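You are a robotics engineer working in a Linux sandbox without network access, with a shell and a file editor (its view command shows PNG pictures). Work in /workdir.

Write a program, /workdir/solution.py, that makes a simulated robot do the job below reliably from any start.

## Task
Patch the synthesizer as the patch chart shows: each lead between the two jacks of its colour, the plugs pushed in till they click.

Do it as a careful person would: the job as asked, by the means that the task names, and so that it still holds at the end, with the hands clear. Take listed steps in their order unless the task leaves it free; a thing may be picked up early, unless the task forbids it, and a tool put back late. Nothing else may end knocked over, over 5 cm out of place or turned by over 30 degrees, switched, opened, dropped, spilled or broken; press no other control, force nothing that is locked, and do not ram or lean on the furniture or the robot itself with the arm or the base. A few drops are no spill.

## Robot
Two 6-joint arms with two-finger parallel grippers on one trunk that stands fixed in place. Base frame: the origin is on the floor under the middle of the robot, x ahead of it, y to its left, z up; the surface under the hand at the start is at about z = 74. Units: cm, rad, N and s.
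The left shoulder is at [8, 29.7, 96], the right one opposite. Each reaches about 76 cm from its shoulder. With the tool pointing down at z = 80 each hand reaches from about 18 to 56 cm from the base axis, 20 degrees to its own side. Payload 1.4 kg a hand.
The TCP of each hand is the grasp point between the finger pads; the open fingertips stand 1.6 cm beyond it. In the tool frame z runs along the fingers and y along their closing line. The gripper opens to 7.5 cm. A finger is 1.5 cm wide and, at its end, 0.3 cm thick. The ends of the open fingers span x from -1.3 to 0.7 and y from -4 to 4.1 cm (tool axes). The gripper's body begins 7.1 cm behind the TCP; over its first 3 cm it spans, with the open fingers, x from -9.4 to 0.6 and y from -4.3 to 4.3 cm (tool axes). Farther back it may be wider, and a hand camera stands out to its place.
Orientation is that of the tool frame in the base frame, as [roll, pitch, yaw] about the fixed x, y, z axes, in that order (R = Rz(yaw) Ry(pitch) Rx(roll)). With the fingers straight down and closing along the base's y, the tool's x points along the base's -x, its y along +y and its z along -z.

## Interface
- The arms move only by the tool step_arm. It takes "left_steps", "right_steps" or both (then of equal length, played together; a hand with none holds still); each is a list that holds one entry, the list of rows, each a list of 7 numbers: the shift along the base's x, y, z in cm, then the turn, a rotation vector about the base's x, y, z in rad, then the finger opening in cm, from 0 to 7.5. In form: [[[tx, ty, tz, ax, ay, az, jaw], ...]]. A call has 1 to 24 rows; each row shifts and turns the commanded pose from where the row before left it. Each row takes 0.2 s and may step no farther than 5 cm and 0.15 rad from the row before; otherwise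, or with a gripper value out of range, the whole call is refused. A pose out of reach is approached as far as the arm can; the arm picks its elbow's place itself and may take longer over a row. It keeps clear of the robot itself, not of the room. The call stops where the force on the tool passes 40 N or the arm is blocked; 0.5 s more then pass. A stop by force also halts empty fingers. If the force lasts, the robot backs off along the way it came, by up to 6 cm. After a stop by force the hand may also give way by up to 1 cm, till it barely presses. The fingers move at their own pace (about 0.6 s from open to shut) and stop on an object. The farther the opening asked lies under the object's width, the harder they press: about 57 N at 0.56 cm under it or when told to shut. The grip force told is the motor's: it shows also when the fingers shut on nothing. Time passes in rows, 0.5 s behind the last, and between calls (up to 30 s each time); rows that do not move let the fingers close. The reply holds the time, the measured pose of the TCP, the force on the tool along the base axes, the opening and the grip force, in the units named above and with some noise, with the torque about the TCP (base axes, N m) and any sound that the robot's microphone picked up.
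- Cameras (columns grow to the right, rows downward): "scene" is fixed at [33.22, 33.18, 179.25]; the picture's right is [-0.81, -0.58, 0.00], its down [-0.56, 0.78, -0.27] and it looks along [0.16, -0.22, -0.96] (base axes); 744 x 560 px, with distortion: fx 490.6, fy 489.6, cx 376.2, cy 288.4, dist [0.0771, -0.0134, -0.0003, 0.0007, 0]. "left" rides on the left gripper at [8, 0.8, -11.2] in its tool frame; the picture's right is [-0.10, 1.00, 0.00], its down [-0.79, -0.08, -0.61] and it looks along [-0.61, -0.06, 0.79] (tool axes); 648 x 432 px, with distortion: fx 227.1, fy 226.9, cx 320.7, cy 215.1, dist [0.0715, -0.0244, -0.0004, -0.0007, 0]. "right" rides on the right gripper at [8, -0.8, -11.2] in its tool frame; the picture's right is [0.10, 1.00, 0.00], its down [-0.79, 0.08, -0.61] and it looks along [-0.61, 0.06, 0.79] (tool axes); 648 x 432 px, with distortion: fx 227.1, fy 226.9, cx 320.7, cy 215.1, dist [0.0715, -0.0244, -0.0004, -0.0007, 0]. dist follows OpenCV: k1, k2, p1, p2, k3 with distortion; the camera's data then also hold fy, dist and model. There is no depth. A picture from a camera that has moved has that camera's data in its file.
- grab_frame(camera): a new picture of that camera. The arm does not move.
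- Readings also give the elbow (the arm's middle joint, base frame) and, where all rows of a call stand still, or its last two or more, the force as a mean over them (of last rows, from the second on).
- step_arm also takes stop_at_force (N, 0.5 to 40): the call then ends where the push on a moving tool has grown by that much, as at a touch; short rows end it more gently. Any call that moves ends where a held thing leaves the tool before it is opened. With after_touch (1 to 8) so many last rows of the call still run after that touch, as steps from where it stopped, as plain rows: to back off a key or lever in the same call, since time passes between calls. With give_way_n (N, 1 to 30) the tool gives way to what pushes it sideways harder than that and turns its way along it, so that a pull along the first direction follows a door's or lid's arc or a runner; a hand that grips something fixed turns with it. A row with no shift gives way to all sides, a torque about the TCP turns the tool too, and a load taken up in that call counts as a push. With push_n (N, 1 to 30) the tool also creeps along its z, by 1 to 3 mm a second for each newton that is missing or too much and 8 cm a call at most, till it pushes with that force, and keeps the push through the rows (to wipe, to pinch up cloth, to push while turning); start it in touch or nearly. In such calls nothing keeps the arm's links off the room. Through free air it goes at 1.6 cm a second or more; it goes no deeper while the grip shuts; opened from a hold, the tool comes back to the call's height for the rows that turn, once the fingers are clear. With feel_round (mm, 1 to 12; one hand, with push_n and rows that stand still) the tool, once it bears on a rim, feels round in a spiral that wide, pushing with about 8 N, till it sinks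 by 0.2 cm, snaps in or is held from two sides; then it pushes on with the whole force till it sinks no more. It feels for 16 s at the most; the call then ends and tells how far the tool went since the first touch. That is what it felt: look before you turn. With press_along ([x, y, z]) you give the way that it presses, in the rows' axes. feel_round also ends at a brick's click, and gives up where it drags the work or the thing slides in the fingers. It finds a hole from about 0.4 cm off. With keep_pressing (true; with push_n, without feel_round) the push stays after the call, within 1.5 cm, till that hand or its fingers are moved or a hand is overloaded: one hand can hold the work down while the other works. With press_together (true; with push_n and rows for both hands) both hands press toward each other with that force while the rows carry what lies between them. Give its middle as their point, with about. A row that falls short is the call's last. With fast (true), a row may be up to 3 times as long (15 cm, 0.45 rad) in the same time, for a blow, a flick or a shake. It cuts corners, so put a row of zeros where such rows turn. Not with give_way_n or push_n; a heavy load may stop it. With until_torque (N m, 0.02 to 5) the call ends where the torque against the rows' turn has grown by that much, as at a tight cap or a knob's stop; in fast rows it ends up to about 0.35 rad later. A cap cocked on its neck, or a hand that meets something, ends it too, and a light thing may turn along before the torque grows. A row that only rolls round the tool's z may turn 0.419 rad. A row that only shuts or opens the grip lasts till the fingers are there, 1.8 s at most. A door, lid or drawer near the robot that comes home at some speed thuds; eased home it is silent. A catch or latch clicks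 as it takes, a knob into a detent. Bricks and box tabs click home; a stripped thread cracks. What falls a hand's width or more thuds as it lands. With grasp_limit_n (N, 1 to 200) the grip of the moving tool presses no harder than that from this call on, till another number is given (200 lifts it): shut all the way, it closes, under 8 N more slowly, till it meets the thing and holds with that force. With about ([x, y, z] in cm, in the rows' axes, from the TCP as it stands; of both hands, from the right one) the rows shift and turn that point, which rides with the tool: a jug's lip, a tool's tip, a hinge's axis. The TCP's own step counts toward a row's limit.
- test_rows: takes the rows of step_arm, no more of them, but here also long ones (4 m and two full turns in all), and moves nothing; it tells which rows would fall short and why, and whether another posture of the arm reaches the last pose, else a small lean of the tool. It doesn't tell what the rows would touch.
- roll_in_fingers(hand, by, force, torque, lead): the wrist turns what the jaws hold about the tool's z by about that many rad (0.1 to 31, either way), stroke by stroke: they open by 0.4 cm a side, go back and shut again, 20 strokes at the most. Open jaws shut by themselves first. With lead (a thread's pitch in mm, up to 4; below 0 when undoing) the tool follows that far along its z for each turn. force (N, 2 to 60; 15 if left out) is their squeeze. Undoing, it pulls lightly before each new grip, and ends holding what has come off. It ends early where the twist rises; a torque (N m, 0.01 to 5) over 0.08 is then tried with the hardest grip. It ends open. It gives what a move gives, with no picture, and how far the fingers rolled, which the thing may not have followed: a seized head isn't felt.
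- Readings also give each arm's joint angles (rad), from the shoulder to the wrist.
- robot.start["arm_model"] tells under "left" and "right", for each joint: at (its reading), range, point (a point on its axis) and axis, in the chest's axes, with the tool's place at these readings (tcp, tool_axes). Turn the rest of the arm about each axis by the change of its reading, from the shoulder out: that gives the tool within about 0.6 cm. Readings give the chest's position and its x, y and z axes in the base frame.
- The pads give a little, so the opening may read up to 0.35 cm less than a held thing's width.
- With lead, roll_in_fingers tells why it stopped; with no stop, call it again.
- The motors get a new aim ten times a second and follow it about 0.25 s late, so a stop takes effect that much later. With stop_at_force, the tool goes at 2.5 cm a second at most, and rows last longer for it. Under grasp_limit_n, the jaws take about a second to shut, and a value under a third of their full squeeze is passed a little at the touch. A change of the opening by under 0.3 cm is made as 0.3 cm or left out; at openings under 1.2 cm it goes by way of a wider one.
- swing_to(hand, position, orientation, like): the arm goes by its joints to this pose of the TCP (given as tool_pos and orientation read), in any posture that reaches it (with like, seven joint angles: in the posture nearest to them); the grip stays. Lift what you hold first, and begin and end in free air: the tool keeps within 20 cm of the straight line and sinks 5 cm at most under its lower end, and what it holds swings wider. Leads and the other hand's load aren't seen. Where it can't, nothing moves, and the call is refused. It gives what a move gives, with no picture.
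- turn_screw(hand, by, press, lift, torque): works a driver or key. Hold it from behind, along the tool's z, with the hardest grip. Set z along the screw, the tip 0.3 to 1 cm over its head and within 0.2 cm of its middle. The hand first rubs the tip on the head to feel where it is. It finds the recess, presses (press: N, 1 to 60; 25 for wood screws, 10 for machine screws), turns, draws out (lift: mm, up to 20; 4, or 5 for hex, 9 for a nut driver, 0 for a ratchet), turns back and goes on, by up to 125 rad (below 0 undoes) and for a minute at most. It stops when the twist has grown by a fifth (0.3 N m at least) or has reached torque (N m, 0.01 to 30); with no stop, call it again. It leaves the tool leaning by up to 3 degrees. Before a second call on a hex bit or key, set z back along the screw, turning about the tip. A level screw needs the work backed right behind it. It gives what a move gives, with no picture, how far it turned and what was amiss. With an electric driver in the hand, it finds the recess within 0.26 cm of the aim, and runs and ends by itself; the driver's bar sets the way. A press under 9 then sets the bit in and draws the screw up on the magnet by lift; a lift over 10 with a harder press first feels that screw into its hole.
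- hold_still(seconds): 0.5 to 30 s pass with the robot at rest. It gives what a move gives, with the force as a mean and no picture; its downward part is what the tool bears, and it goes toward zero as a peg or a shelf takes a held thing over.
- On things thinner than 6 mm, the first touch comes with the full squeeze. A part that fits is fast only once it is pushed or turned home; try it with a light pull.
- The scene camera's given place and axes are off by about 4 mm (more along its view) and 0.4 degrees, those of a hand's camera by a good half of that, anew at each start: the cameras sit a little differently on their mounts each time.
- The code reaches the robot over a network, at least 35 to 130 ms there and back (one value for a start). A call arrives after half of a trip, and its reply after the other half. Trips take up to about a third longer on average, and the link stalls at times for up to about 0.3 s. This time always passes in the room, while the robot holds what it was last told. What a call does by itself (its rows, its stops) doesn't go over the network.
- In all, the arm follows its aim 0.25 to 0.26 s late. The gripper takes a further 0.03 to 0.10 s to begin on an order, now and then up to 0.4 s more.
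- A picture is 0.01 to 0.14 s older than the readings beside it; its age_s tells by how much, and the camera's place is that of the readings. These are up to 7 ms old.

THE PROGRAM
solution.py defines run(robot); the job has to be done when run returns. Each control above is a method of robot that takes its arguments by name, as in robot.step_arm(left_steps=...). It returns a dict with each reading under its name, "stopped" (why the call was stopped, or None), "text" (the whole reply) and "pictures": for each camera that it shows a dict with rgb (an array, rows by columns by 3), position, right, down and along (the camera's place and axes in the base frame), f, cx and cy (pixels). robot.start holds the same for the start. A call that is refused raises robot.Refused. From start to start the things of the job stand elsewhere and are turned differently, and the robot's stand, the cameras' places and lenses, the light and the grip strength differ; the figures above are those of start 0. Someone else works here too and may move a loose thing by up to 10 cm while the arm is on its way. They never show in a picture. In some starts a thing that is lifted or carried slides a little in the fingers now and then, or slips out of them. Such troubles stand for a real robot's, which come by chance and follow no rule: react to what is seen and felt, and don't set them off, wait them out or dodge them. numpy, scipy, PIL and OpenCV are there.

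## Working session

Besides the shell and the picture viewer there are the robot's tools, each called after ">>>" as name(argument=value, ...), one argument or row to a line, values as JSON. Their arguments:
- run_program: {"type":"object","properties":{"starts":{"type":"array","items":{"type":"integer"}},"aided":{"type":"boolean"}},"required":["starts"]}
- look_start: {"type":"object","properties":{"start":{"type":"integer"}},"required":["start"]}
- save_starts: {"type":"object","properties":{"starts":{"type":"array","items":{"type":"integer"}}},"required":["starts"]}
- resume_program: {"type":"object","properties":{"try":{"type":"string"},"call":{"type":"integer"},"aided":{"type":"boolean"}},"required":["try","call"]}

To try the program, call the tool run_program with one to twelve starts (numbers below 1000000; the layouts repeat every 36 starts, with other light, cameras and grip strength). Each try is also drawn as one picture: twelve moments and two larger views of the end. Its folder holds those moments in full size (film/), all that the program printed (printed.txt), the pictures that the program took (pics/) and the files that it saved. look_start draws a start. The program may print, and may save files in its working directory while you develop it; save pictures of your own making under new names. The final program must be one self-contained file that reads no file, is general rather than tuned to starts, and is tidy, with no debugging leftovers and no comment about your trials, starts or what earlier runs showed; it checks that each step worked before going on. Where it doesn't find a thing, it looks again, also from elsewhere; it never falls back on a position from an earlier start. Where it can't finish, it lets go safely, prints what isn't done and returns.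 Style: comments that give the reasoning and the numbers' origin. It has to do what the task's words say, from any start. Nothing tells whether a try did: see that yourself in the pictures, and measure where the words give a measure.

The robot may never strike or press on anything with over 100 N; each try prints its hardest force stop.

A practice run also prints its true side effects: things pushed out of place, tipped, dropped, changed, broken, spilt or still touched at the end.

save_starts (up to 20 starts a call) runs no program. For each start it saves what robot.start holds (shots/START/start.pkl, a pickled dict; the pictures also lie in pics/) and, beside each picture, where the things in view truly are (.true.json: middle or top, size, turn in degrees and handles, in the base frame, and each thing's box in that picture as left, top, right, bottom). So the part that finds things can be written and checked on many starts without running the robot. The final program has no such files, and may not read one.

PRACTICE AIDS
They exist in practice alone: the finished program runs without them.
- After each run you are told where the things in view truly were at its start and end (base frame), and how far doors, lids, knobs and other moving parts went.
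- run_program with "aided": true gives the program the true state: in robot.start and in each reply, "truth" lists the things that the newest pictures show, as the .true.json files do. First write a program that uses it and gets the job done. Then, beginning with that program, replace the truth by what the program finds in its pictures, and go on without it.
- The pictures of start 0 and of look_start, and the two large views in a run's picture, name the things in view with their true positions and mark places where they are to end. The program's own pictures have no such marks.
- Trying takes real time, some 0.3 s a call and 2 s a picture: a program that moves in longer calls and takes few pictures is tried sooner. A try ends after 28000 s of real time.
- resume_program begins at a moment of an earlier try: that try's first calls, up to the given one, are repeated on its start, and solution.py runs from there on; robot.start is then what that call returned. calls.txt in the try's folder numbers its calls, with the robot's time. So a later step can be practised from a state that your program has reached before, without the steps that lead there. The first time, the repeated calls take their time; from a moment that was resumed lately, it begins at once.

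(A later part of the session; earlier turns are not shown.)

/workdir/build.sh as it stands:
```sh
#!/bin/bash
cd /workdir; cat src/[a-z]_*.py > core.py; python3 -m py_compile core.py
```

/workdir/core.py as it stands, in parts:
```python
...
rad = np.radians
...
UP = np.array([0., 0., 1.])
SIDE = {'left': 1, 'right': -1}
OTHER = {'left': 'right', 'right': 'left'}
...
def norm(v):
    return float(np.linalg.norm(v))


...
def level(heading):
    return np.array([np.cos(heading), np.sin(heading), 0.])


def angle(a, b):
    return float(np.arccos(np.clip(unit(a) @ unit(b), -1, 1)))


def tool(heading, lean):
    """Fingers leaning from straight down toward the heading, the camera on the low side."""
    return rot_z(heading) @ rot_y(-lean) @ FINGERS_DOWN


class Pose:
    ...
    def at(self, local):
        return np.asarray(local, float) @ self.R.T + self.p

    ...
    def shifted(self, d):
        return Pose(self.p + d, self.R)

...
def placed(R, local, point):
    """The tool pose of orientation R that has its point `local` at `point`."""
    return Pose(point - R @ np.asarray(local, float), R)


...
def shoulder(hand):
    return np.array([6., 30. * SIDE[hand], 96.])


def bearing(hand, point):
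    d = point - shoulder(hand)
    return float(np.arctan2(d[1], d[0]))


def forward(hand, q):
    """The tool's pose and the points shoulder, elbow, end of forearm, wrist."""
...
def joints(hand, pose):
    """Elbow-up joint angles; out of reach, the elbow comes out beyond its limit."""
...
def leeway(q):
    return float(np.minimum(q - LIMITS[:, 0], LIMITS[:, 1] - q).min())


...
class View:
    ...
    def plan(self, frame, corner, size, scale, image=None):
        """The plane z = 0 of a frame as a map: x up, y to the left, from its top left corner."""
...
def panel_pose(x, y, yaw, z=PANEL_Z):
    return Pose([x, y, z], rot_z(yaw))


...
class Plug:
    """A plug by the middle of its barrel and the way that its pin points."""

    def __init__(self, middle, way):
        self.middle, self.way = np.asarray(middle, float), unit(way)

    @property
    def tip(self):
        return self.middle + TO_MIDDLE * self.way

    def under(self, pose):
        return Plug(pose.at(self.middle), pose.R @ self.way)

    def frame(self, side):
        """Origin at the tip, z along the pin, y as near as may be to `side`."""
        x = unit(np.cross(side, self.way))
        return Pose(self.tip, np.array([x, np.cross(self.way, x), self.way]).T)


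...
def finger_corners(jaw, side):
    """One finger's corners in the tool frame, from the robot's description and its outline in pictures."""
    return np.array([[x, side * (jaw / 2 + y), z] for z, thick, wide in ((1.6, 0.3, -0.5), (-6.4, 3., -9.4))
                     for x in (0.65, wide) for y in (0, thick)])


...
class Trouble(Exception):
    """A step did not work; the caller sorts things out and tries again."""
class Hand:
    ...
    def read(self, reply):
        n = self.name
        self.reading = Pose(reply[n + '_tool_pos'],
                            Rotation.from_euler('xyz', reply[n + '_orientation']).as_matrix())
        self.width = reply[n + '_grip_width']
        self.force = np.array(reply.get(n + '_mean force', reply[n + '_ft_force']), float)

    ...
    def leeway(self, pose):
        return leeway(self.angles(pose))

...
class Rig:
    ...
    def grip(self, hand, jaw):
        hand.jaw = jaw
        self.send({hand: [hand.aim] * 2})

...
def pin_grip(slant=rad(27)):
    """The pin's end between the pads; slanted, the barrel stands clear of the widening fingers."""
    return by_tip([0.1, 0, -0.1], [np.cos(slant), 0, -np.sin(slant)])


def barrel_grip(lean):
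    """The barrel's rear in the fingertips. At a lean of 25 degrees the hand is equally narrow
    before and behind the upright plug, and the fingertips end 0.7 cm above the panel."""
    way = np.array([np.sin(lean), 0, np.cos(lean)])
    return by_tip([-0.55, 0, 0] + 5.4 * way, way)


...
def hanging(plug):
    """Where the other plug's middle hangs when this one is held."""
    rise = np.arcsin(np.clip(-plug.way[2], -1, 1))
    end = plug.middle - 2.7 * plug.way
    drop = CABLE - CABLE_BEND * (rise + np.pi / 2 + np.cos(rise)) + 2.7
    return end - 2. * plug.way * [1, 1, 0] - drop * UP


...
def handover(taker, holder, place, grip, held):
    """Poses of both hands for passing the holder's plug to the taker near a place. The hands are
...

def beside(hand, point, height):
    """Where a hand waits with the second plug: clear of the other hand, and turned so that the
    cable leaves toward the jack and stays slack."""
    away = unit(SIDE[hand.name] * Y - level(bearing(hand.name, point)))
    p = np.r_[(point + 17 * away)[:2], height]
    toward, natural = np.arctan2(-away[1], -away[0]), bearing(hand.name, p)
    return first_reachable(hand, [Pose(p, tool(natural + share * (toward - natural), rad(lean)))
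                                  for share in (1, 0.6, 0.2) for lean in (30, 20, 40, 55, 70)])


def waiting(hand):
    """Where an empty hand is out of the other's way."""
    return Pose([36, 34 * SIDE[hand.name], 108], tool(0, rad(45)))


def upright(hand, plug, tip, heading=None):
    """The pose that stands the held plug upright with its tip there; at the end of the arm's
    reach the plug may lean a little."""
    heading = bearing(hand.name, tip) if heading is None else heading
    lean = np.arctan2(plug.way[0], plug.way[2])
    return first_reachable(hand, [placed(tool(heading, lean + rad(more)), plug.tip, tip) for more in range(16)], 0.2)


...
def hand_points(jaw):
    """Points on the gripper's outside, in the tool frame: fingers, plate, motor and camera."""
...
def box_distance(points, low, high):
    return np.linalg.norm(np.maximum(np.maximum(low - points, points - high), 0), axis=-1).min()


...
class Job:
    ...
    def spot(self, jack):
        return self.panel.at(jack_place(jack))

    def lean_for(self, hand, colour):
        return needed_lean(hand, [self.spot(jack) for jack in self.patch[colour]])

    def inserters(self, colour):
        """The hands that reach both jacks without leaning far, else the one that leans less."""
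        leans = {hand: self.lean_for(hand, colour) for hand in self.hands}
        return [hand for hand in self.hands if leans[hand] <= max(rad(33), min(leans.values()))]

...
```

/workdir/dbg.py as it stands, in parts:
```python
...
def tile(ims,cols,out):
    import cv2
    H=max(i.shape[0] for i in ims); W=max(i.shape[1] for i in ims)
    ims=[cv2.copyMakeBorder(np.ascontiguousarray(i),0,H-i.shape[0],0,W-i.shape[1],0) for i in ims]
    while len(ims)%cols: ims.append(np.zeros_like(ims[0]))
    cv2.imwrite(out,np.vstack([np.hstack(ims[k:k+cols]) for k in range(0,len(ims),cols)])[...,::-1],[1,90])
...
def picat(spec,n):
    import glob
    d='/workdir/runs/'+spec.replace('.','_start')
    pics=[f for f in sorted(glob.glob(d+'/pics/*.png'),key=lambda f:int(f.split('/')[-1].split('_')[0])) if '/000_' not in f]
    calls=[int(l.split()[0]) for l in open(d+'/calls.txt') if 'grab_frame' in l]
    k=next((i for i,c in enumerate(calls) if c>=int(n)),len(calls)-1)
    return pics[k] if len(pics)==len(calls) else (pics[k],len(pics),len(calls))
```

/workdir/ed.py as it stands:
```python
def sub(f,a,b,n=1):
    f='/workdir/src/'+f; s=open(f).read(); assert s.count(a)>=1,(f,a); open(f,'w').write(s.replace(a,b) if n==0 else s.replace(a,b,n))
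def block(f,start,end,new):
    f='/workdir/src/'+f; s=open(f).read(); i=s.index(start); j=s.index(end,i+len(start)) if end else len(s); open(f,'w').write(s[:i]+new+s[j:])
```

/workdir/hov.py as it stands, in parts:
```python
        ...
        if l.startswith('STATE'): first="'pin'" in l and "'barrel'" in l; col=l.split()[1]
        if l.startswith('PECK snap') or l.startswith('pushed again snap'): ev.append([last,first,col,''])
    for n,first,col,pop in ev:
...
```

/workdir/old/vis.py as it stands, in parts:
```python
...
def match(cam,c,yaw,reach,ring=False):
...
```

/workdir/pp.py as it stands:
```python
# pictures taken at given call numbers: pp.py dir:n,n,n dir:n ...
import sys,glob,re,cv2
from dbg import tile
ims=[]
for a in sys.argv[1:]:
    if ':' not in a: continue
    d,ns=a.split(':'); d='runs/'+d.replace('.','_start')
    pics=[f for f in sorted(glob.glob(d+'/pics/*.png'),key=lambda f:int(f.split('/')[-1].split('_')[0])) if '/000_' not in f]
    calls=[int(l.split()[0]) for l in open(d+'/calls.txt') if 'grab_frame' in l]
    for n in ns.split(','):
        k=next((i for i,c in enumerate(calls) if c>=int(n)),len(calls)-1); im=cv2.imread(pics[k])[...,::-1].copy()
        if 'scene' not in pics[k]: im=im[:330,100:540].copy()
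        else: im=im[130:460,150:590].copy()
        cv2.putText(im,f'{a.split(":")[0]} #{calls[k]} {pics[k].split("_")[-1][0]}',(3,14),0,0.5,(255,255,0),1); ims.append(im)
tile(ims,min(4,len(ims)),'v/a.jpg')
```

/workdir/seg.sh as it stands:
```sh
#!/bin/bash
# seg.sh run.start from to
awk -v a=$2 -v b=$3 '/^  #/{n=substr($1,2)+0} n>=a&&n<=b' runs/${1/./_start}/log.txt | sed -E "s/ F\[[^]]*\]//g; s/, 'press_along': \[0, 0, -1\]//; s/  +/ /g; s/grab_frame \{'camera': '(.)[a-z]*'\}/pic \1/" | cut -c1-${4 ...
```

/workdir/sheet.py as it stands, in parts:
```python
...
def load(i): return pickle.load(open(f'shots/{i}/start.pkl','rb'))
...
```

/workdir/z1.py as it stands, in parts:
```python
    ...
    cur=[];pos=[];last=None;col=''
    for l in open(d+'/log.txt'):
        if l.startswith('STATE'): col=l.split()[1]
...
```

```bash
cd /workdir && python3 pp.py 029.10:72,74,78,86,102,134,140,141 029.3:379,381,385,418 && ./seg.sh 029.10 60 80 150; ./seg.sh 029.3 412 434 150
```

```text
 #60 96.2 r:[47.0, -5.22, 96.7] w2.78 
STATE pink 60 [('left', 'pin'), ('right', None)] t 96.2 real 269
 #61 99.0 r:[37.91, -7.13, 103.12] w3.36 
 #62 102.3 l:[48.13, -1.41, 98.53] w0.49 
 #63 pic r
in holder 1.07 1 [-3.8 0.03 2.81] [-3.86 0. 1.68] [ 0.93 -0.01 -0.37] [ 0.92 0. -0.39]
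 #64 104.3 r:[46.13, -8.61, 101.46] w3.36 
 #65 pic r
in holder 1.04 1 [-4.02 -0.2 2.77] [-3.86 0. 1.68] [ 0.93 -0.02 -0.38] [ 0.92 0. -0.39]
 #66 106.4 r:[48.07, -5.5, 98.69] w3.36 
 #67 108.2 r:[48.15, -5.5, 98.71] w1.33 
taken 1.33 [1.75 0.04 4.89] [0.43 0. 0.9 ] [1.73 0. 4.89]
 #68 109.5 l:[48.24, -1.36, 98.63] w2.99 
 #69 110.9 l:[44.65, 5.78, 98.43] w2.99 
STATE pink 69 [('left', None), ('right', 'barrel')] t 110.9 real 311
 #70 115.1 l:[36.18, 32.0, 108.54] w2.99 r:[46.94, -9.09, 91.74] w1.3 
 #71 116.1 r:[46.83, -9.1, 87.66] w1.3 
 #72 pic r
drift 9 [-0.03 -0. -0.08]
slide 0.94 [0.45 0.03 0.3 ]
 #73 117.5 r:[46.97, -9.7, 86.36] w1.3 
 #74 pic r
drift 9 [-0.12 0.19 -0.1 ]
 #75 118.8 r:[47.16, -9.79, 84.86] w1.3 
 #76 120.9 r:[47.16, -9.81, 83.85] w1.3 {'push_n': 10} 
push 10 1.01
 #77 122.9 r:[47.13, -9.82, 83.7] w1.3 {'push_n': 20} 
push 20 1.16
 #78 pic r
drift 12 [-0.12 0.17 0.23]
PECK (0, 0) [ 0.03 -0. -0.25] last error [ 0.1 -0.14 -1.53]
 #79 124.4 r:[47.43, -9.22, 87.83] w1.3 
 #80 pic r
drift 9 [-0.04 0.03 -0.17]
slide 0.92 [ 0.08 -0.07 0.06]
 #412 637.7 r:[42.74, -8.71, 86.41] w1.28 
 #413 pic r
drift no panel [0.08 0.04 0.18]
 #414 638.9 r:[42.89, -8.7, 84.61] w1.28 
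 #415 640.9 r:[42.94, -8.82, 82.7] w1.28 {'push_n': 10} 
push 10 1.9
 #416 642.9 r:[42.88, -8.77, 81.51] w1.28 {'push_n': 20} 
push 20 3.09
 #417 644.9 r:[42.82, -8.83, 81.3] w1.28 {'push_n': 27} 
push 27 3.3
 #418 pic r
drift no panel [0.14 0.09 0.18]
PECK (0, 0.2) [-0.04 0.03 -2.86] last error [ 0.06 -0.02 -1.78]
 #419 646.4 r:[42.91, -8.82, 81.76] w1.28 {'push_n': 1} 
 #420 647.6 r:[42.86, -8.7, 81.77] w2.16 
 #421 648.6 r:[42.77, -8.78, 82.28] w2.16 
 #422 649.8 r:[42.76, -8.8, 82.29] w1.28 
 #423 652.8 r:[42.66, -8.82, 81.62] w1.28 {'push_n': 27} 
pushed again 
 #424 654.2 r:[42.8, -8.76, 82.23] w1.28 {'push_n': 1} 
 #425 655.7 r:[42.82, -8.78, 82.1] w2.0 
 #426 657.0 r:[42.73, -8.77, 82.26] w2.0 
 #427 658.3 r:[42.74, -8.86, 82.32] w2.0 
 #428 659.5 r:[42.74, -8.85, 82.33] w1.28 
 #429 662.5 r:[42.68, -8.85, 81.78] w1.28 {'push_n': 27} 
pushed again 
white lead: the plug does not click into FILTER OUT
 #430 664.1 l:[36.23, 34.23, 108.52] w3.0 r:[42.68, -8.85, 81.78] w1.28 {'seconds': 1.0} 
 #431 665.1 l:[36.23, 34.23, 108.52] w3.0 
 #432 667.1 r:[42.52, -8.94, 91.28] w1.28 
STATE white 432 [('left', None), ('right', 'barrel')] t 667.1 real 2693
gave up time
 #433 pic s
 #434 pic l
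```

View /workdir/v/a.jpg

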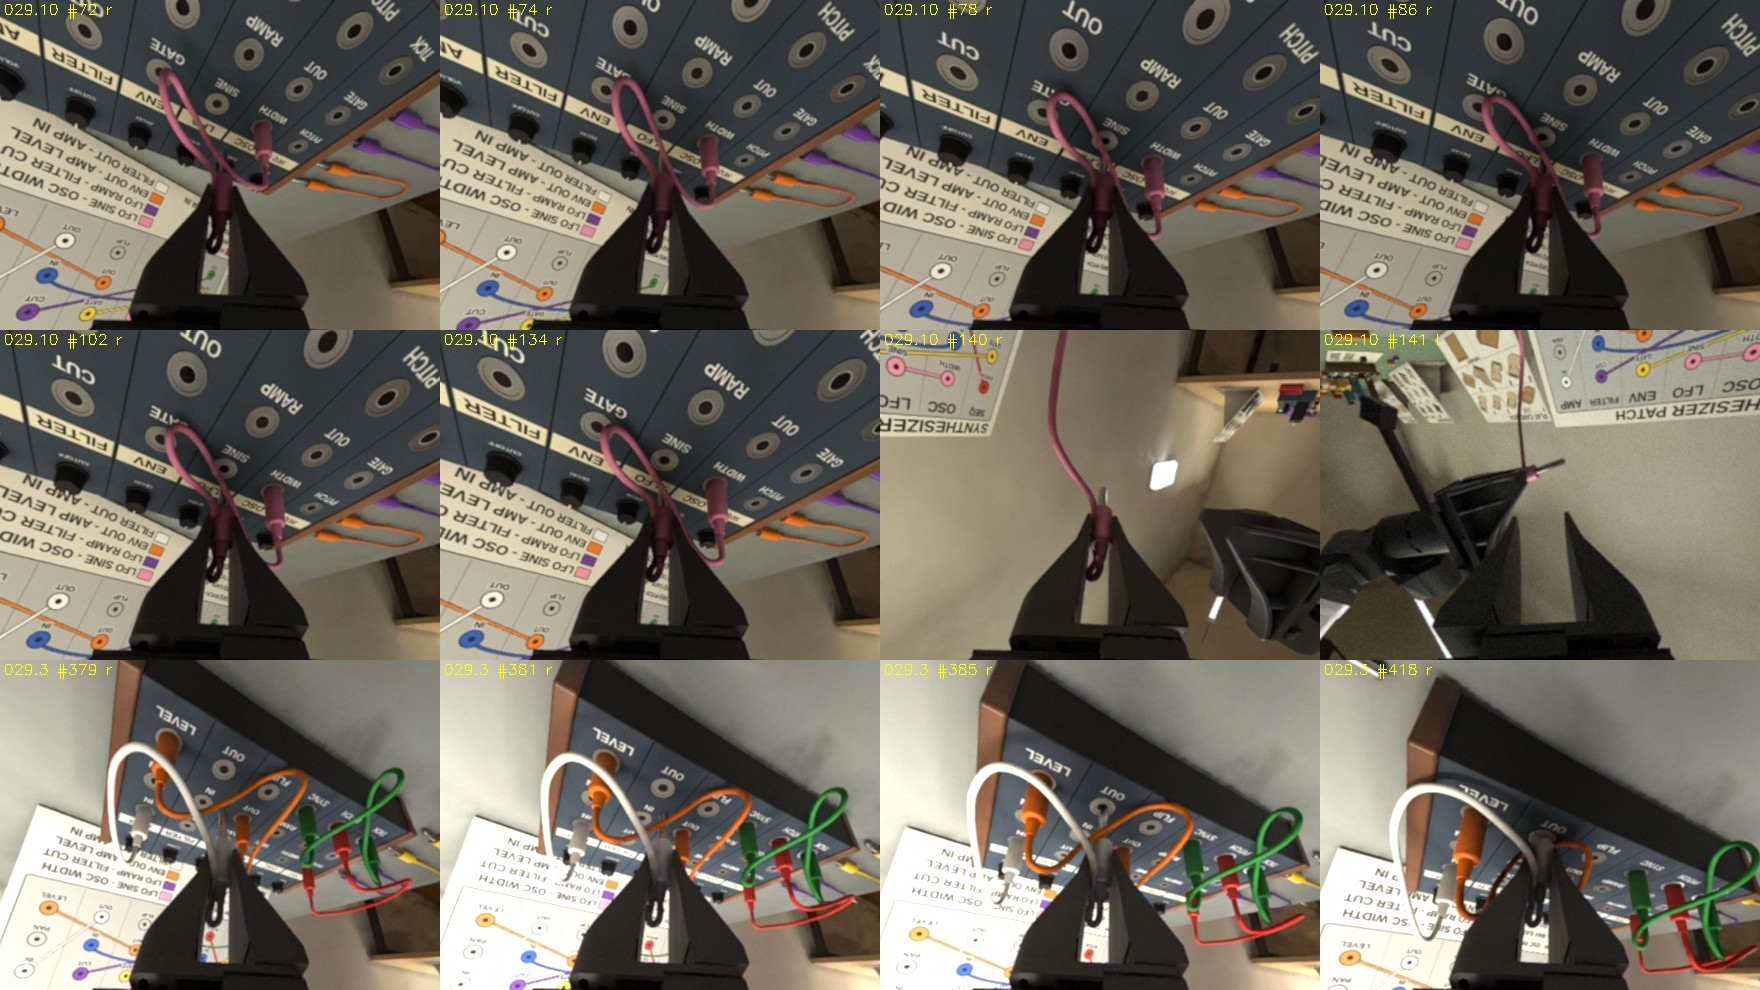

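```bash
cd /workdir && cat > z2.py <<'E'
# pictures of each second take (both looks) with width
import sys,re,cv2
from dbg import *
ims=[]
for spec in sys.argv[1:]:
    d='runs/'+spec.replace('.','_start'); n=0; pics=[]; second=False; ins=0; col=''
    for l in open(d+'/log.txt'):
        m=re.match(r'  #(\d+)',l)
        if m:
            n=int(m.group(1))
            if 'grab_frame' in l: pics.append(n)
        if l.startswith('STATE'):
            if l.split()[1]!=col: ins=0
            col=l.split()[1]
        if l.startswith('PECK snap') or l.startswith('pushed again snap'): ins+=1
        if l.startswith('taken') and ins==1:
            for q in pics[-2:]:
                im=cv2.imread(picat(spec,q))[...,::-1][40:300,200:420].copy()
                cv2.putText(im,f'{spec} #{q} {l.split()[1]}',(3,14),0,0.5,(255,255,0),1); ims.append(im)
tile(ims,8,'v/a.jpg')
E
python3 z2.py 029.10 029.3 029.9 029.11 029.2
```

```text
(no output)
```

View /workdir/v/a.jpg

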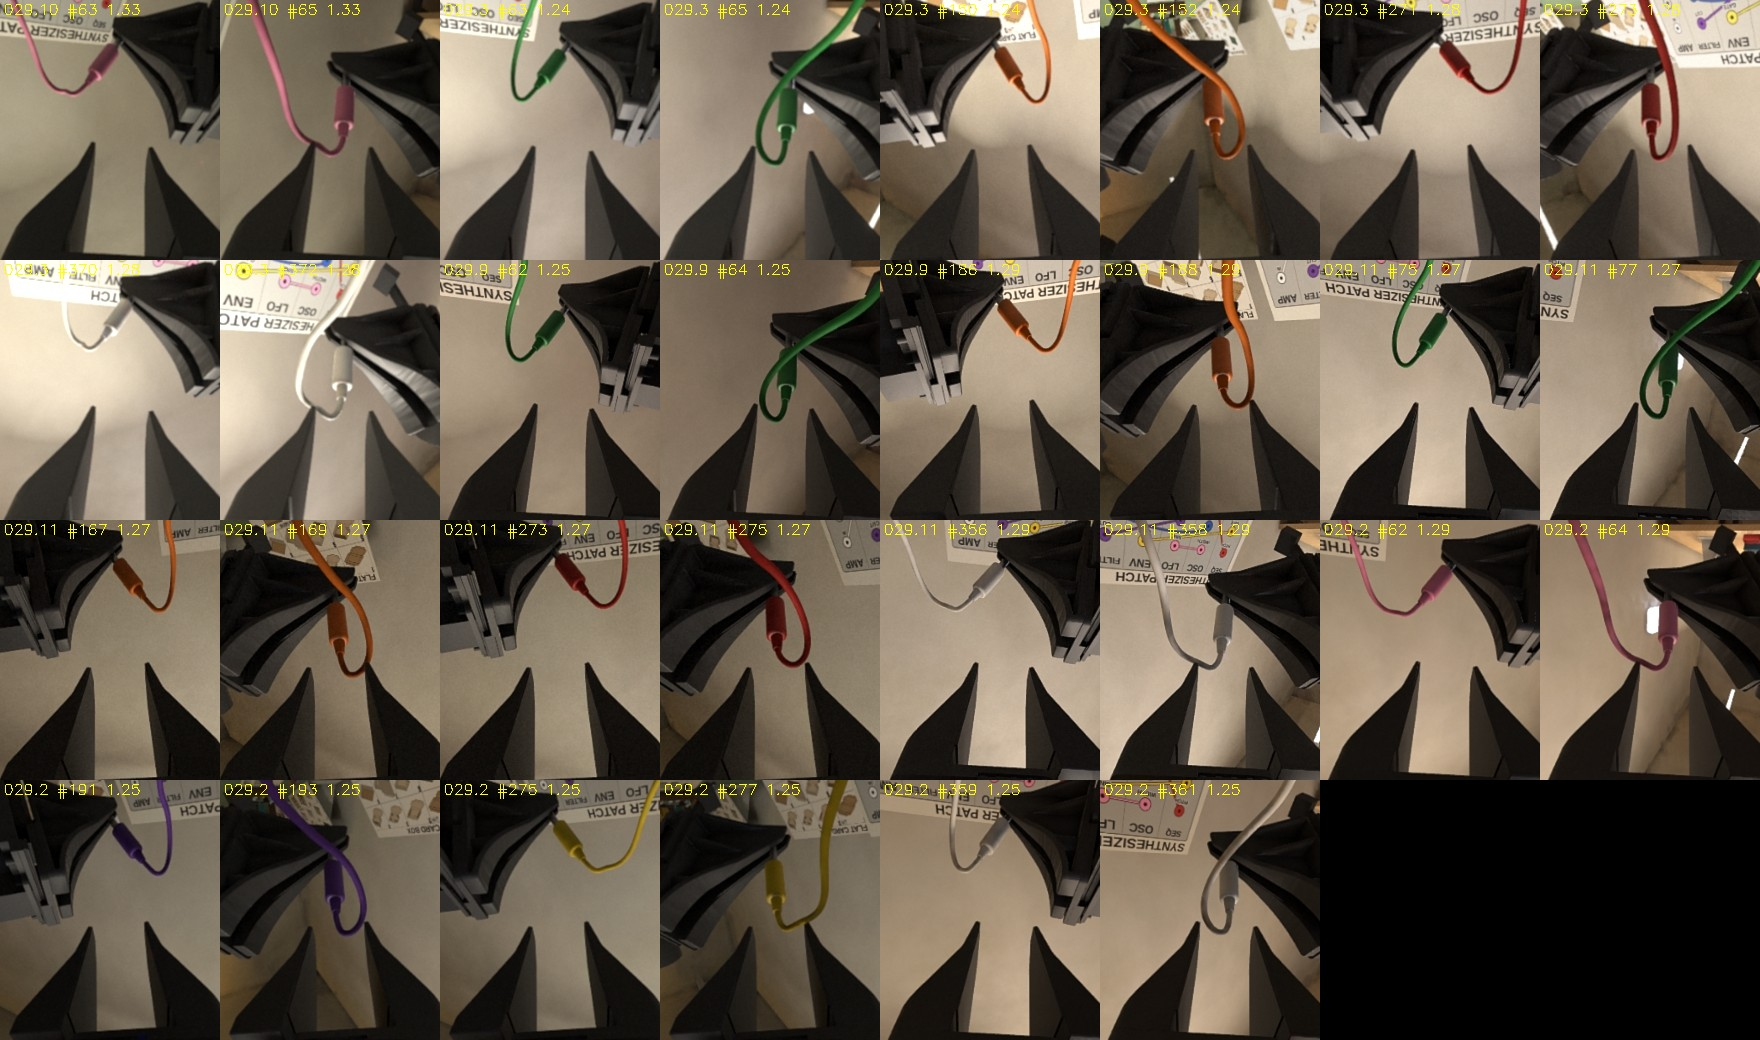

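```bash
cd /workdir && cat y6.py; cat dry.py | head -60; python3 -c "
import pickle;s=pickle.load(open('synths.pkl','rb'));print(type(s),len(s));print(s if len(str(s))<3000 else str(s)[:3000])"; ls data | head -30
```

```text
from dbg import *
from core import *
import itertools
from scipy.spatial.distance import cdist
class H(Hand):
    def __init__(s,n,k):
        s.name=n; s.offsets,s.mount=pickle.load(open(f'cal{k}.pkl','rb'))[1][n]
patch=dict(red=[(0,0),(1,2)],yellow=[(0,1),(3,0)],green=[(0,2),(2,2)],blue=[(1,1),(4,1)],pink=[(1,0),(2,0)],purple=[(2,1),(4,0)],orange=[(3,1),(5,2)],white=[(5,0),(4,2)])
bad={}; n=0; moved=[]; gaps={}; leans=[]
HP=hand_points(3)
def body(h,p):
    q=joints(h.name,p); P=forward(h.name,q)[1]
    return np.vstack([p.at(HP)]),np.array([a+(b-a)*t for a,b in zip(P,P[1:]) for t in (0,.25,.5,.75,1)])
def gap(k,h1,p1,h2,p2):
    a,la=body(h1,p1); b,lb=body(h2,p2)
    gaps.setdefault(k,[]).append(min(cdist(a,b).min(),cdist(a,lb).min()-4,cdist(la,b).min()-4,cdist(la,lb).min()-8))
for i,(x,y,yaw) in enumerate(itertools.product((36,43,50),(-18,-6,6),(-15,15))):
    job=object.__new__(Job); job.hands=[H('left',i%12),H('right',i%12)]; job.panel=panel_pose(x,y,rad(yaw)); job.patch=patch
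    for c in patch:
        for hand in job.inserters(c):
            holder=[h for h in job.hands if h is not hand][0]; grip=barrel_grip(job.lean_for(hand,c))
            far=max(patch[c],key=lambda j:norm(job.spot(j)-shoulder(hand.name)))
            for seated in ({},{far:c}):
              for slant in (27,65) if seated else (27,):
                job.seated=seated; place=job.passing_place(hand,c); held=pin_grip(rad(slant))
                pose,giving=handover(hand,holder,place,grip,held); plug=held.under(giving); n+=1
                heading=np.arctan2(plug.way[1],plug.way[0])+SIDE[hand.name]*rad(35)
                spot=job.spot([j for j in patch[c] if j!=far][0] if seated else far); hd=bearing(hand.name,spot)
                T=dict(take=(hand,pose),back=(hand,pose.shifted(-5*plug.way)),give=(holder,giving),off=(holder,giving.shifted(-8*giving.R[:,2])),face=(hand,facing(hand,plug.middle,23,heading)),up9=(hand,upright(hand,grip,spot+8*UP)),
                  aside=(holder,waiting(holder) if seated else beside(holder,spot,94)),down=(hand,upright(hand,grip,spot+4*UP).shifted(-7*UP)),rise=(hand,first_reachable(hand,[upright(hand,grip,spot+4*UP).shifted(9*UP-b*level(hd)) for b in (0,3,6,9)])))
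                if not seated:
                    T.update(a=(hand,Pose(spot+45*UP-4*level(hd),tool(hd,rad(80)))),b=(hand,placed(tool(hd,rad(50)),grip.tip,spot+17*UP)),c=(holder,beside(holder,spot,112)),d=(holder,beside(holder,spot,101)))
                    gap('a',*T['a'],*T['c']); gap('b',*T['b'],*T['d']); gap('face0',*T['face'],*T['aside']); leans.append(np.degrees(angle(T['aside'][1].R[:,2],-UP)))
                for k in ('up9','down','rise'): gap(k+str(len(seated)),*T[k],*T['aside'])
                gap('take%d'%slant,*T['take'],*T['give'])
                if seated: moved.append(norm(plug.middle-2.7*plug.way-job.spot(far)-4.2*UP))
                for k,(h,p) in T.items():
                    if h.leeway(p)<0.03: bad.setdefault(k+str(slant),[]).append((x,y,yaw,c,hand.name[0],len(seated),round(h.leeway(p),2)))
print(n,np.percentile(moved,[50,90,100]),np.percentile(leans,[0,10,50,90,100]))
for k,v in bad.items(): print(k,len(v),v[::max(1,len(v)//3)])
for k,v in gaps.items(): print('gap',k,np.percentile(v,[0,5,50]))
# kinematic check of parking etc. without the simulator
from dbg import *
from core import *
from scipy.spatial.transform import Rotation as Ro
class Fake:
    def __init__(s,k):
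        s.start=pickle.load(open(f'shots/{k}/start.pkl','rb')); s.state={k:v for k,v in s.start.items() if k!='pictures'}; s.state['stopped']=None; s.t=0; s.trail=[]
    def step_arm(s,**kw):
        for n in ('left','right'):
            if n+'_steps' in kw:
                p=Pose(s.state[n+'_tool_pos'],Ro.from_euler('xyz',s.state[n+'_orientation']).as_matrix())
                for r in kw[n+'_steps'][0]:
                    p=p.nudged(np.array(r[:6])); s.trail.append((n,p))
                    if leeway(joints(n,p))<-0.005: print('LIMIT',n,p.p,joints(n,p))
                s.state[n+'_tool_pos']=p.p; s.state[n+'_orientation']=Ro.from_matrix(p.R).as_euler('xyz'); rows=len(kw[n+'_steps'][0])
        s.t+=0.2*rows+0.6
        return s.state
if __name__=='__main__':
    r=Fake(0); rig=Rig(r); precal(rig,0); park(rig); print(r.t,[p.p.round() for n,p in r.trail if n=='right'][::2]); r.trail=[]
    R=rig.hands['right']; rig.go({R:Pose([42,-23,84],tool(2,0))},straight=False,bows={R:12*UP}); print(r.t,[p.p.round() for n,p in r.trail if n=='right'][::2])
<class 'dict'> 36
{0: (array([46.93706881,  0.11295846, 79.1       ]), np.float64(-0.13962634015954636)), 1: (array([ 40.95127706, -30.34505181,  79.1       ]), np.float64(-0.03490658503988659)), 2: (array([41.625, -0.575, 79.1  ]), np.float64(0.0)), 3: (array([47.07267806, -1.15635375, 79.1       ]), np.float64(0.10471975511965978)), 4: (array([44.25859575, -5.47415883, 79.1       ]), np.float64(0.10471975511965978)), 5: (array([49.875,  4.925, 79.1  ]), np.float64(0.0)), 6: (array([43.625,  0.425, 79.1  ]), np.float64(0.0)), 7: (array([37.92217479, -2.47235837, 79.1       ]), np.float64(-0.03490658503988659)), 8: (array([48.01263349, -5.86308626, 79.1       ]), np.float64(0.20943951023931956)), 9: (array([39.53724369,  5.78917798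, 79.1       ]), np.float64(-0.06981317007977318)), 10: (array([ 42.625, -14.075,  79.1  ]), np.float64(0.0)), 11: (array([44.54797591,  5.31019762, 79.1       ]), np.float64(0.03490658503988659)), 12: (array([ 49.37995349, -11.28127587,  79.1       ]), np.float64(0.03490658503988659)), 13: (array([ 38.61698971, -16.37357539,  79.1       ]), np.float64(0.10471975511965978)), 14: (array([ 47.21254189, -15.80470922,  79.1       ]), np.float64(-0.03490658503988659)), 15: (array([ 3.66396807e+01, -4.21729657e-02,  7.91000000e+01]), np.float64(-0.17453292519943295)), 16: (array([49.03095853, -1.2873676 , 79.1       ]), np.float64(0.03490658503988659)), 17: (array([39.91746649, -5.35790355, 79.1       ]), np.float64(0.03490658503988659)), 18: (array([42.68324101, -5.76162535, 79.1       ]), np.float64(0.03490658503988659)), 19: (array([ 4.2125e+01, -7.5000e-02,  7.9100e+01]), np.float64(0.0)), 20: (array([ 43.62347314, -11.03685033,  79.1       ]), np.float64(-0.06981317007977318)), 21: (array([ 39.75636436, -10.47214968,  79.1       ]), np.float64(0.10471975511965978)), 22: (array([47.01742524, -4.97764863, 79.1       ]), np.float64(-0.10471975511965978)), 23: (array([47.45128714, -1.80451277, 79.1       ]), np.float64(-0.03490658503988659)), 24: (array([42.19227047, -6.0289228 , 79.1       ]), np.float64(0.03490658503988659)), 25: (array([ 40.4377853 , -13.09445758,  79.1       ]), np.float64(0.03490658503988659)), 26: (array([46.25162962, -9.46026107, 79.1       ]), np.float64(0.06981317007977318)), 27: (array([35.92388028, -0.31712305, 79.1       ]), np.float64(0.10471975511965978)), 28: (array([44.02444751,  4.86939865, 79.1       ]), np.float64(0.17453292519943295)), 29: (array([48.84567489, -4.85503449, 79.1       ]), np.float64(-0.03490658503988659)), 30: (array([44.875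, -8.825, 79.1  ]), np.float64(0.0)), 31: (array([43.71229641, -1.42379195, 79.1       ]), np.float64(-0.03490658503988659)), 32: (array([ 35.85944494, -10.44811391,  79.1       ]), np.float64(-0.13962634015954636)), 33: (array([ 49.89837004, -14.48295956,  79.1       ]), np.float64(-0.06981317007977318)), 34: (array([ 49.625, -15.575,  79.1  ]), np.float64(0.0)), 35: (array([40.76536081,  6.17871533, 79.1       ]), np.float64(0.03490658503988659))}
0_chart.view
0_chartpose.pkl
0_left0.view
0_left1.view
0_right0.view
0_right1.view
0_scene.view
10_chart.view
10_chartpose.pkl
10_left0.view
10_left1.view
10_right0.view
10_right1.view
10_scene.view
11_chart.view
11_chartpose.pkl
11_left0.view
11_left1.view
11_right0.view
11_right1.view
11_scene.view
17_chart.view
17_chartpose.pkl
17_left0.view
17_left1.view
17_right0.view
17_right1.view
17_scene.view
1_chart.view
1_chartpose.pkl
```

```bash
cd /workdir && cp -r src old/src_ctx6 && cat > e1.py <<'E'
from ed import *
block('g_plan.py','def beside(','def waiting(','''def beside(hand, point, out, height, lean):
    """Where a hand holds the second plug while the other works at the point: the cable's end lies
    `out` cm aside and a little behind, at that height. Slack cable that lay higher or farther ahead
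    could drape itself over the working hand, which would then draw the plug again as it leaves."""
    body, plans = hand_points(0.6), []
    for aside in range(50, 141, 10):
        away = bearing(OTHER[hand.name], point) + SIDE[hand.name] * rad(aside)
        end = np.r_[(point + out * level(away))[:2], height]
        for skew in range(0, 91, 15):
            for more in (0, 15, 30):
                R = tool(away + SIDE[hand.name] * rad(skew + 180), rad(lean + more))
                pose = placed(R, hand.plug.cable_end, end)
                if hand.leeway(pose) > 0.08 and box_distance(pose.at(body), [0, -30, 0], [6, 30, 200]) > 7:
                    plans.append((((aside - 100) / 20) ** 2 + (skew / 35) ** 2 + (more / 25) ** 2, pose))
    if not plans:
        raise Trouble('there is no room for the second plug')
    return min(plans, key=lambda plan: plan[0])[1]


''')
sub('c_plug.py','''    def under(self, pose):''','''    @property
    def cable_end(self):
        return self.middle - 2.7 * self.way

    def under(self, pose):''')
sub('g_plan.py','''    end = plug.middle - 2.7 * plug.way
''','')
sub('g_plan.py','return end - 2. * plug.way','return plug.cable_end - 2. * plug.way')
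E
python3 e1.py && ./build.sh && cat > z3.py <<'E'
from dbg import *
from core import *
import itertools
from scipy.spatial.distance import cdist
class H(Hand):
    def __init__(s,n,k):
        s.name=n; s.offsets,s.mount=pickle.load(open(f'cal{k}.pkl','rb'))[1][n]
patch=dict(red=[(0,0),(1,2)],yellow=[(0,1),(3,0)],green=[(0,2),(2,2)],blue=[(1,1),(4,1)],pink=[(1,0),(2,0)],purple=[(2,1),(4,0)],orange=[(3,1),(5,2)],white=[(5,0),(4,2)])
gaps={}; HP=hand_points(3); st={}
def body(h,p):
    q=joints(h.name,p); P=forward(h.name,q)[1]
    return np.vstack([p.at(HP)]),np.array([a+(b-a)*t for a,b in zip(P,P[1:]) for t in (0,.25,.5,.75,1)])
def gap(k,h1,p1,h2,p2):
    a,la=body(h1,p1); b,lb=body(h2,p2)
    gaps.setdefault(k,[]).append(min(cdist(a,b).min(),cdist(a,lb).min()-4,cdist(la,b).min()-4,cdist(la,lb).min()-8))
wrap=lambda a:(np.degrees(a)+180)%360-180
for i,(x,y,yaw) in enumerate(itertools.product((36,43,50),(-17,-6,6),(-10,10))):
    job=object.__new__(Job); job.hands=[H('left',i%12),H('right',i%12)]; job.panel=panel_pose(x,y,rad(yaw)); job.patch=patch
    for c in patch:
        for hand in job.inserters(c):
            holder=[h for h in job.hands if h is not hand][0]; grip=barrel_grip(job.lean_for(hand,c)); holder.plug=pin_grip()
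            far=max(patch[c],key=lambda j:norm(job.spot(j)-shoulder(hand.name))); spot=job.spot(far); hd=bearing(hand.name,spot)
            for k,p,b in (('a',Pose(spot+45*UP-4*level(hd),tool(hd,rad(80))),(8,105,70)),('b',placed(tool(hd,rad(45)),grip.tip,spot+19*UP),(12,92,35)),('c',upright(hand,grip,spot+8*UP),(16,87,10))):
                try: q=beside(holder,spot,*b)
                except Trouble: print('none',k,x,y,yaw,c,hand.name); continue
                gap(k,hand,p,holder,q); e=q.at(holder.plug.cable_end); d=e-spot; h=np.arctan2(-q.R[0,1],q.R[1,1])
                st.setdefault(k,[]).append([SIDE[holder.name]*wrap(np.arctan2(d[1],d[0])-hd),wrap(h-np.arctan2(-d[1],-d[0]))*SIDE[holder.name],np.degrees(angle(q.R[:,2],-UP)),norm(p.at([0.8,0,-3.5])-e),q.p[2]])
                if k=='c':
                    gap('down',hand,p.shifted(-11*UP),holder,q); gap('rise',hand,p.shifted(5*UP),holder,q)
for k,v in st.items(): print(k,'aside skew lean chord z\n',np.percentile(v,[0,10,50,90,100],axis=0))
for k,v in gaps.items(): print('gap',k,np.percentile(v,[0,5,50]))
E
time python3 z3.py
```

```text
none a 36 -6 -10 orange left
none a 36 6 10 green right
a aside skew lean chord z
 [[ 60.    -0.    70.    21.41 100.15]
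 [ 80.    -0.    70.    21.41 100.15]
 [100.     0.    70.    21.41 100.15]
 [100.     0.    70.    22.37 100.15]
 [100.     0.    70.    23.24 100.15]]
b aside skew lean chord z
 [[ 60.    -0.    35.    17.64  90.97]
 [ 70.    -0.    35.    17.64  90.97]
 [100.     0.    35.    17.64  90.97]
 [100.     0.    35.    19.4   90.97]
 [100.    15.    35.    19.91  90.97]]
c aside skew lean chord z
 [[ 60.    -0.    10.    17.3   87.2 ]
 [ 70.    -0.    10.    17.67  89.02]
 [100.     0.    10.    17.72  89.02]
 [100.     0.    10.    18.93  89.02]
 [110.    15.    25.    19.29  89.02]]
gap a [16.44 16.44 16.44]
gap b [ 9.65 10.81 10.81]
gap c [9.15 9.45 9.68]
gap down [ 9.47  9.68 10.1 ]
gap rise [10.29 10.36 10.66]
real	0m11.344s
user	0m11.026s
sys	0m0.135s
```

```bash
cd /workdir && cat > z4.py <<'E'
from dbg import *
from core import *
from scipy.spatial.distance import cdist
exec(open('z3.py').read().split('gaps={}')[0])
def dense(jaw):
    P=[]
    for side in (1,-1):
        c=finger_corners(jaw,side)
        for t in np.linspace(0,1,25):
            q=c[:4]+(c[4:]-c[:4])*t
            for u in np.linspace(0,1,9): P+= [q[0]+(q[2]-q[0])*u,q[1]+(q[3]-q[1])*u]
    return np.vstack([P,hand_points(jaw)])
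L,R=H('left',0),H('right',0)
for lean in (25,40):
  for slant in (27,45,65):
    grip=barrel_grip(rad(lean)); held=pin_grip(rad(slant))
    pose,giving=handover(R,L,np.array([42,-5,102.]),grip,held); plug=held.under(giving); B=giving.at(dense(0.5))
    for jaw in (3.4,):
      print(lean,slant,[f'{b},{u}:{cdist(pose.shifted(-b*plug.way-u*pose.R[:,0]).at(dense(jaw)),B).min():.2f}' for b,u in ((0,0),(0,1),(0,2),(0,3),(0,4.5),(0.5,1),(1,2),(1.5,4.5),(5,0))], R.leeway(pose.shifted(-2*plug.way-4.5*pose.R[:,0])))
E
python3 z4.py
```

```text
25 27 ['0,0:0.96', '0,1:1.21', '0,2:1.52', '0,3:1.78', '0,4.5:2.36', '0.5,1:1.68', '1,2:2.45', '1.5,4.5:3.66', '5,0:5.64'] 0.8292686961096019
25 45 ['0,0:1.76', '0,1:2.13', '0,2:2.49', '0,3:2.89', '0,4.5:3.47', '0.5,1:2.62', '1,2:3.49', '1.5,4.5:4.97', '5,0:6.71'] 0.792069884815791
25 65 ['0,0:2.05', '0,1:2.39', '0,2:3.03', '0,3:3.67', '0,4.5:4.63', '0.5,1:2.84', '1,2:3.90', '1.5,4.5:6.06', '5,0:6.76'] 0.34088200949319775
40 27 ['0,0:0.94', '0,1:1.37', '0,2:1.80', '0,3:2.28', '0,4.5:2.90', '0.5,1:1.83', '1,2:2.72', '1.5,4.5:4.30', '5,0:5.61'] 0.8516135997533025
40 45 ['0,0:1.90', '0,1:2.38', '0,2:2.93', '0,3:3.52', '0,4.5:4.43', '0.5,1:2.87', '1,2:3.92', '1.5,4.5:5.92', '5,0:6.75'] 0.36220711731060945
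40 65 ['0,0:1.96', '0,1:2.66', '0,2:3.44', '0,3:4.26', '0,4.5:5.48', '0.5,1:3.10', '1,2:4.36', '1.5,4.5:6.88', '5,0:6.70'] 0.15239795627054153
```

```bash
cd /workdir && ls runs | sed 's/_start.*//' | uniq -c | tr '\n' ' '; grep -l misfits runs/*/log.txt runs/*/printed.txt 2>/dev/null | head -20; du -sh runs; df -h . | tail -1
```

```text
      1 002       1 004       1 005       1 006       1 007       3 008       2 009       1 010       1 011       1 012       1 013       1 014       1 015       1 016       1 017      12 018      10 019       1 020       6 021       6 022       1 023      12 024      12 025      12 026      12 027       1 028      12 029 runs/009_start0/log.txt
runs/009_start1/log.txt
runs/018_start0/log.txt
runs/018_start1/log.txt
runs/018_start10/log.txt
runs/018_start11/log.txt
runs/018_start2/log.txt
runs/018_start3/log.txt
runs/018_start4/log.txt
runs/018_start5/log.txt
runs/018_start6/log.txt
runs/018_start7/log.txt
runs/018_start8/log.txt
runs/018_start9/log.txt
runs/019_start1/log.txt
runs/019_start10/log.txt
runs/019_start17/log.txt
runs/019_start21/log.txt
runs/019_start30/log.txt
runs/019_start34/log.txt
2.8G	runs
/dev/vda        252G  4.5G   77G   6% /
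```

```bash
cd /workdir && ls runs/018_start3/ runs/018_start3/pics | head -50; grep -v "^  #" runs/018_start3/log.txt | head; grep -n grab runs/018_start3/log.txt | head -30 | tr '\n' ' '
```

```text
runs/018_start3/:
calls.txt
film
film.png
log.txt
pics
printed.txt
solution.py

runs/018_start3/pics:
000_left.json
000_left.png
000_right.json
000_right.png
000_scene.json
000_scene.png
002_scene.json
002_scene.png
003_scene.json
003_scene.png
006_left.json
006_left.png
008_left.json
008_left.png
010_left.json
010_left.png
013_left.json
013_left.png
015_left.json
015_left.png
017_left.json
017_left.png
023_right.json
023_right.png
025_right.json
025_right.png
028_right.json
028_right.png
030_right.json
030_right.png
033_right.json
033_right.png
035_right.json
035_right.png
039_scene.json
039_scene.png
041_left.json
041_left.png
042_right.json
042_right.png
panel 0.8388169407844543
misfits [0.1 1.  0.3 0.9 0.6 0.9 0.5 0.2 0.3 1.  0.4 0.5 0.7] [18, 18, 18, 18, 14, 17, 14, 17, 18, 14, 15, 14, 15]
65.3
2:  #2 grab_frame {'camera': 'scene'} 4:  #3 grab_frame {'camera': 'scene'} 6:  #5 grab_frame {'camera': 'left'} 8:  #7 grab_frame {'camera': 'left'} 10:  #9 grab_frame {'camera': 'left'} 12:  #11 grab_frame {'camera': 'left'} 14:  #13 grab_frame {'camera': 'left'} 16:  #15 grab_frame {'camera': 'left'} 20:  #19 grab_frame {'camera': 'right'} 22:  #21 grab_frame {'camera': 'right'} 24:  #23 grab_frame {'camera': 'right'} 26:  #25 grab_frame {'camera': 'right'} 28:  #27 grab_frame {'camera': 'right'} 30:  #29 grab_frame {'camera': 'right'} 34:  #32 grab_frame {'camera': 'scene'} 36:  #34 grab_frame {'camera': 'left'} 37:  #35 grab_frame {'camera': 'right'} 39:  #37 grab_frame {'camera': 'left'} 40:  #38 grab_frame {'camera': 'right'} 43:  #41 grab_frame {'camera': 'right'} 
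```

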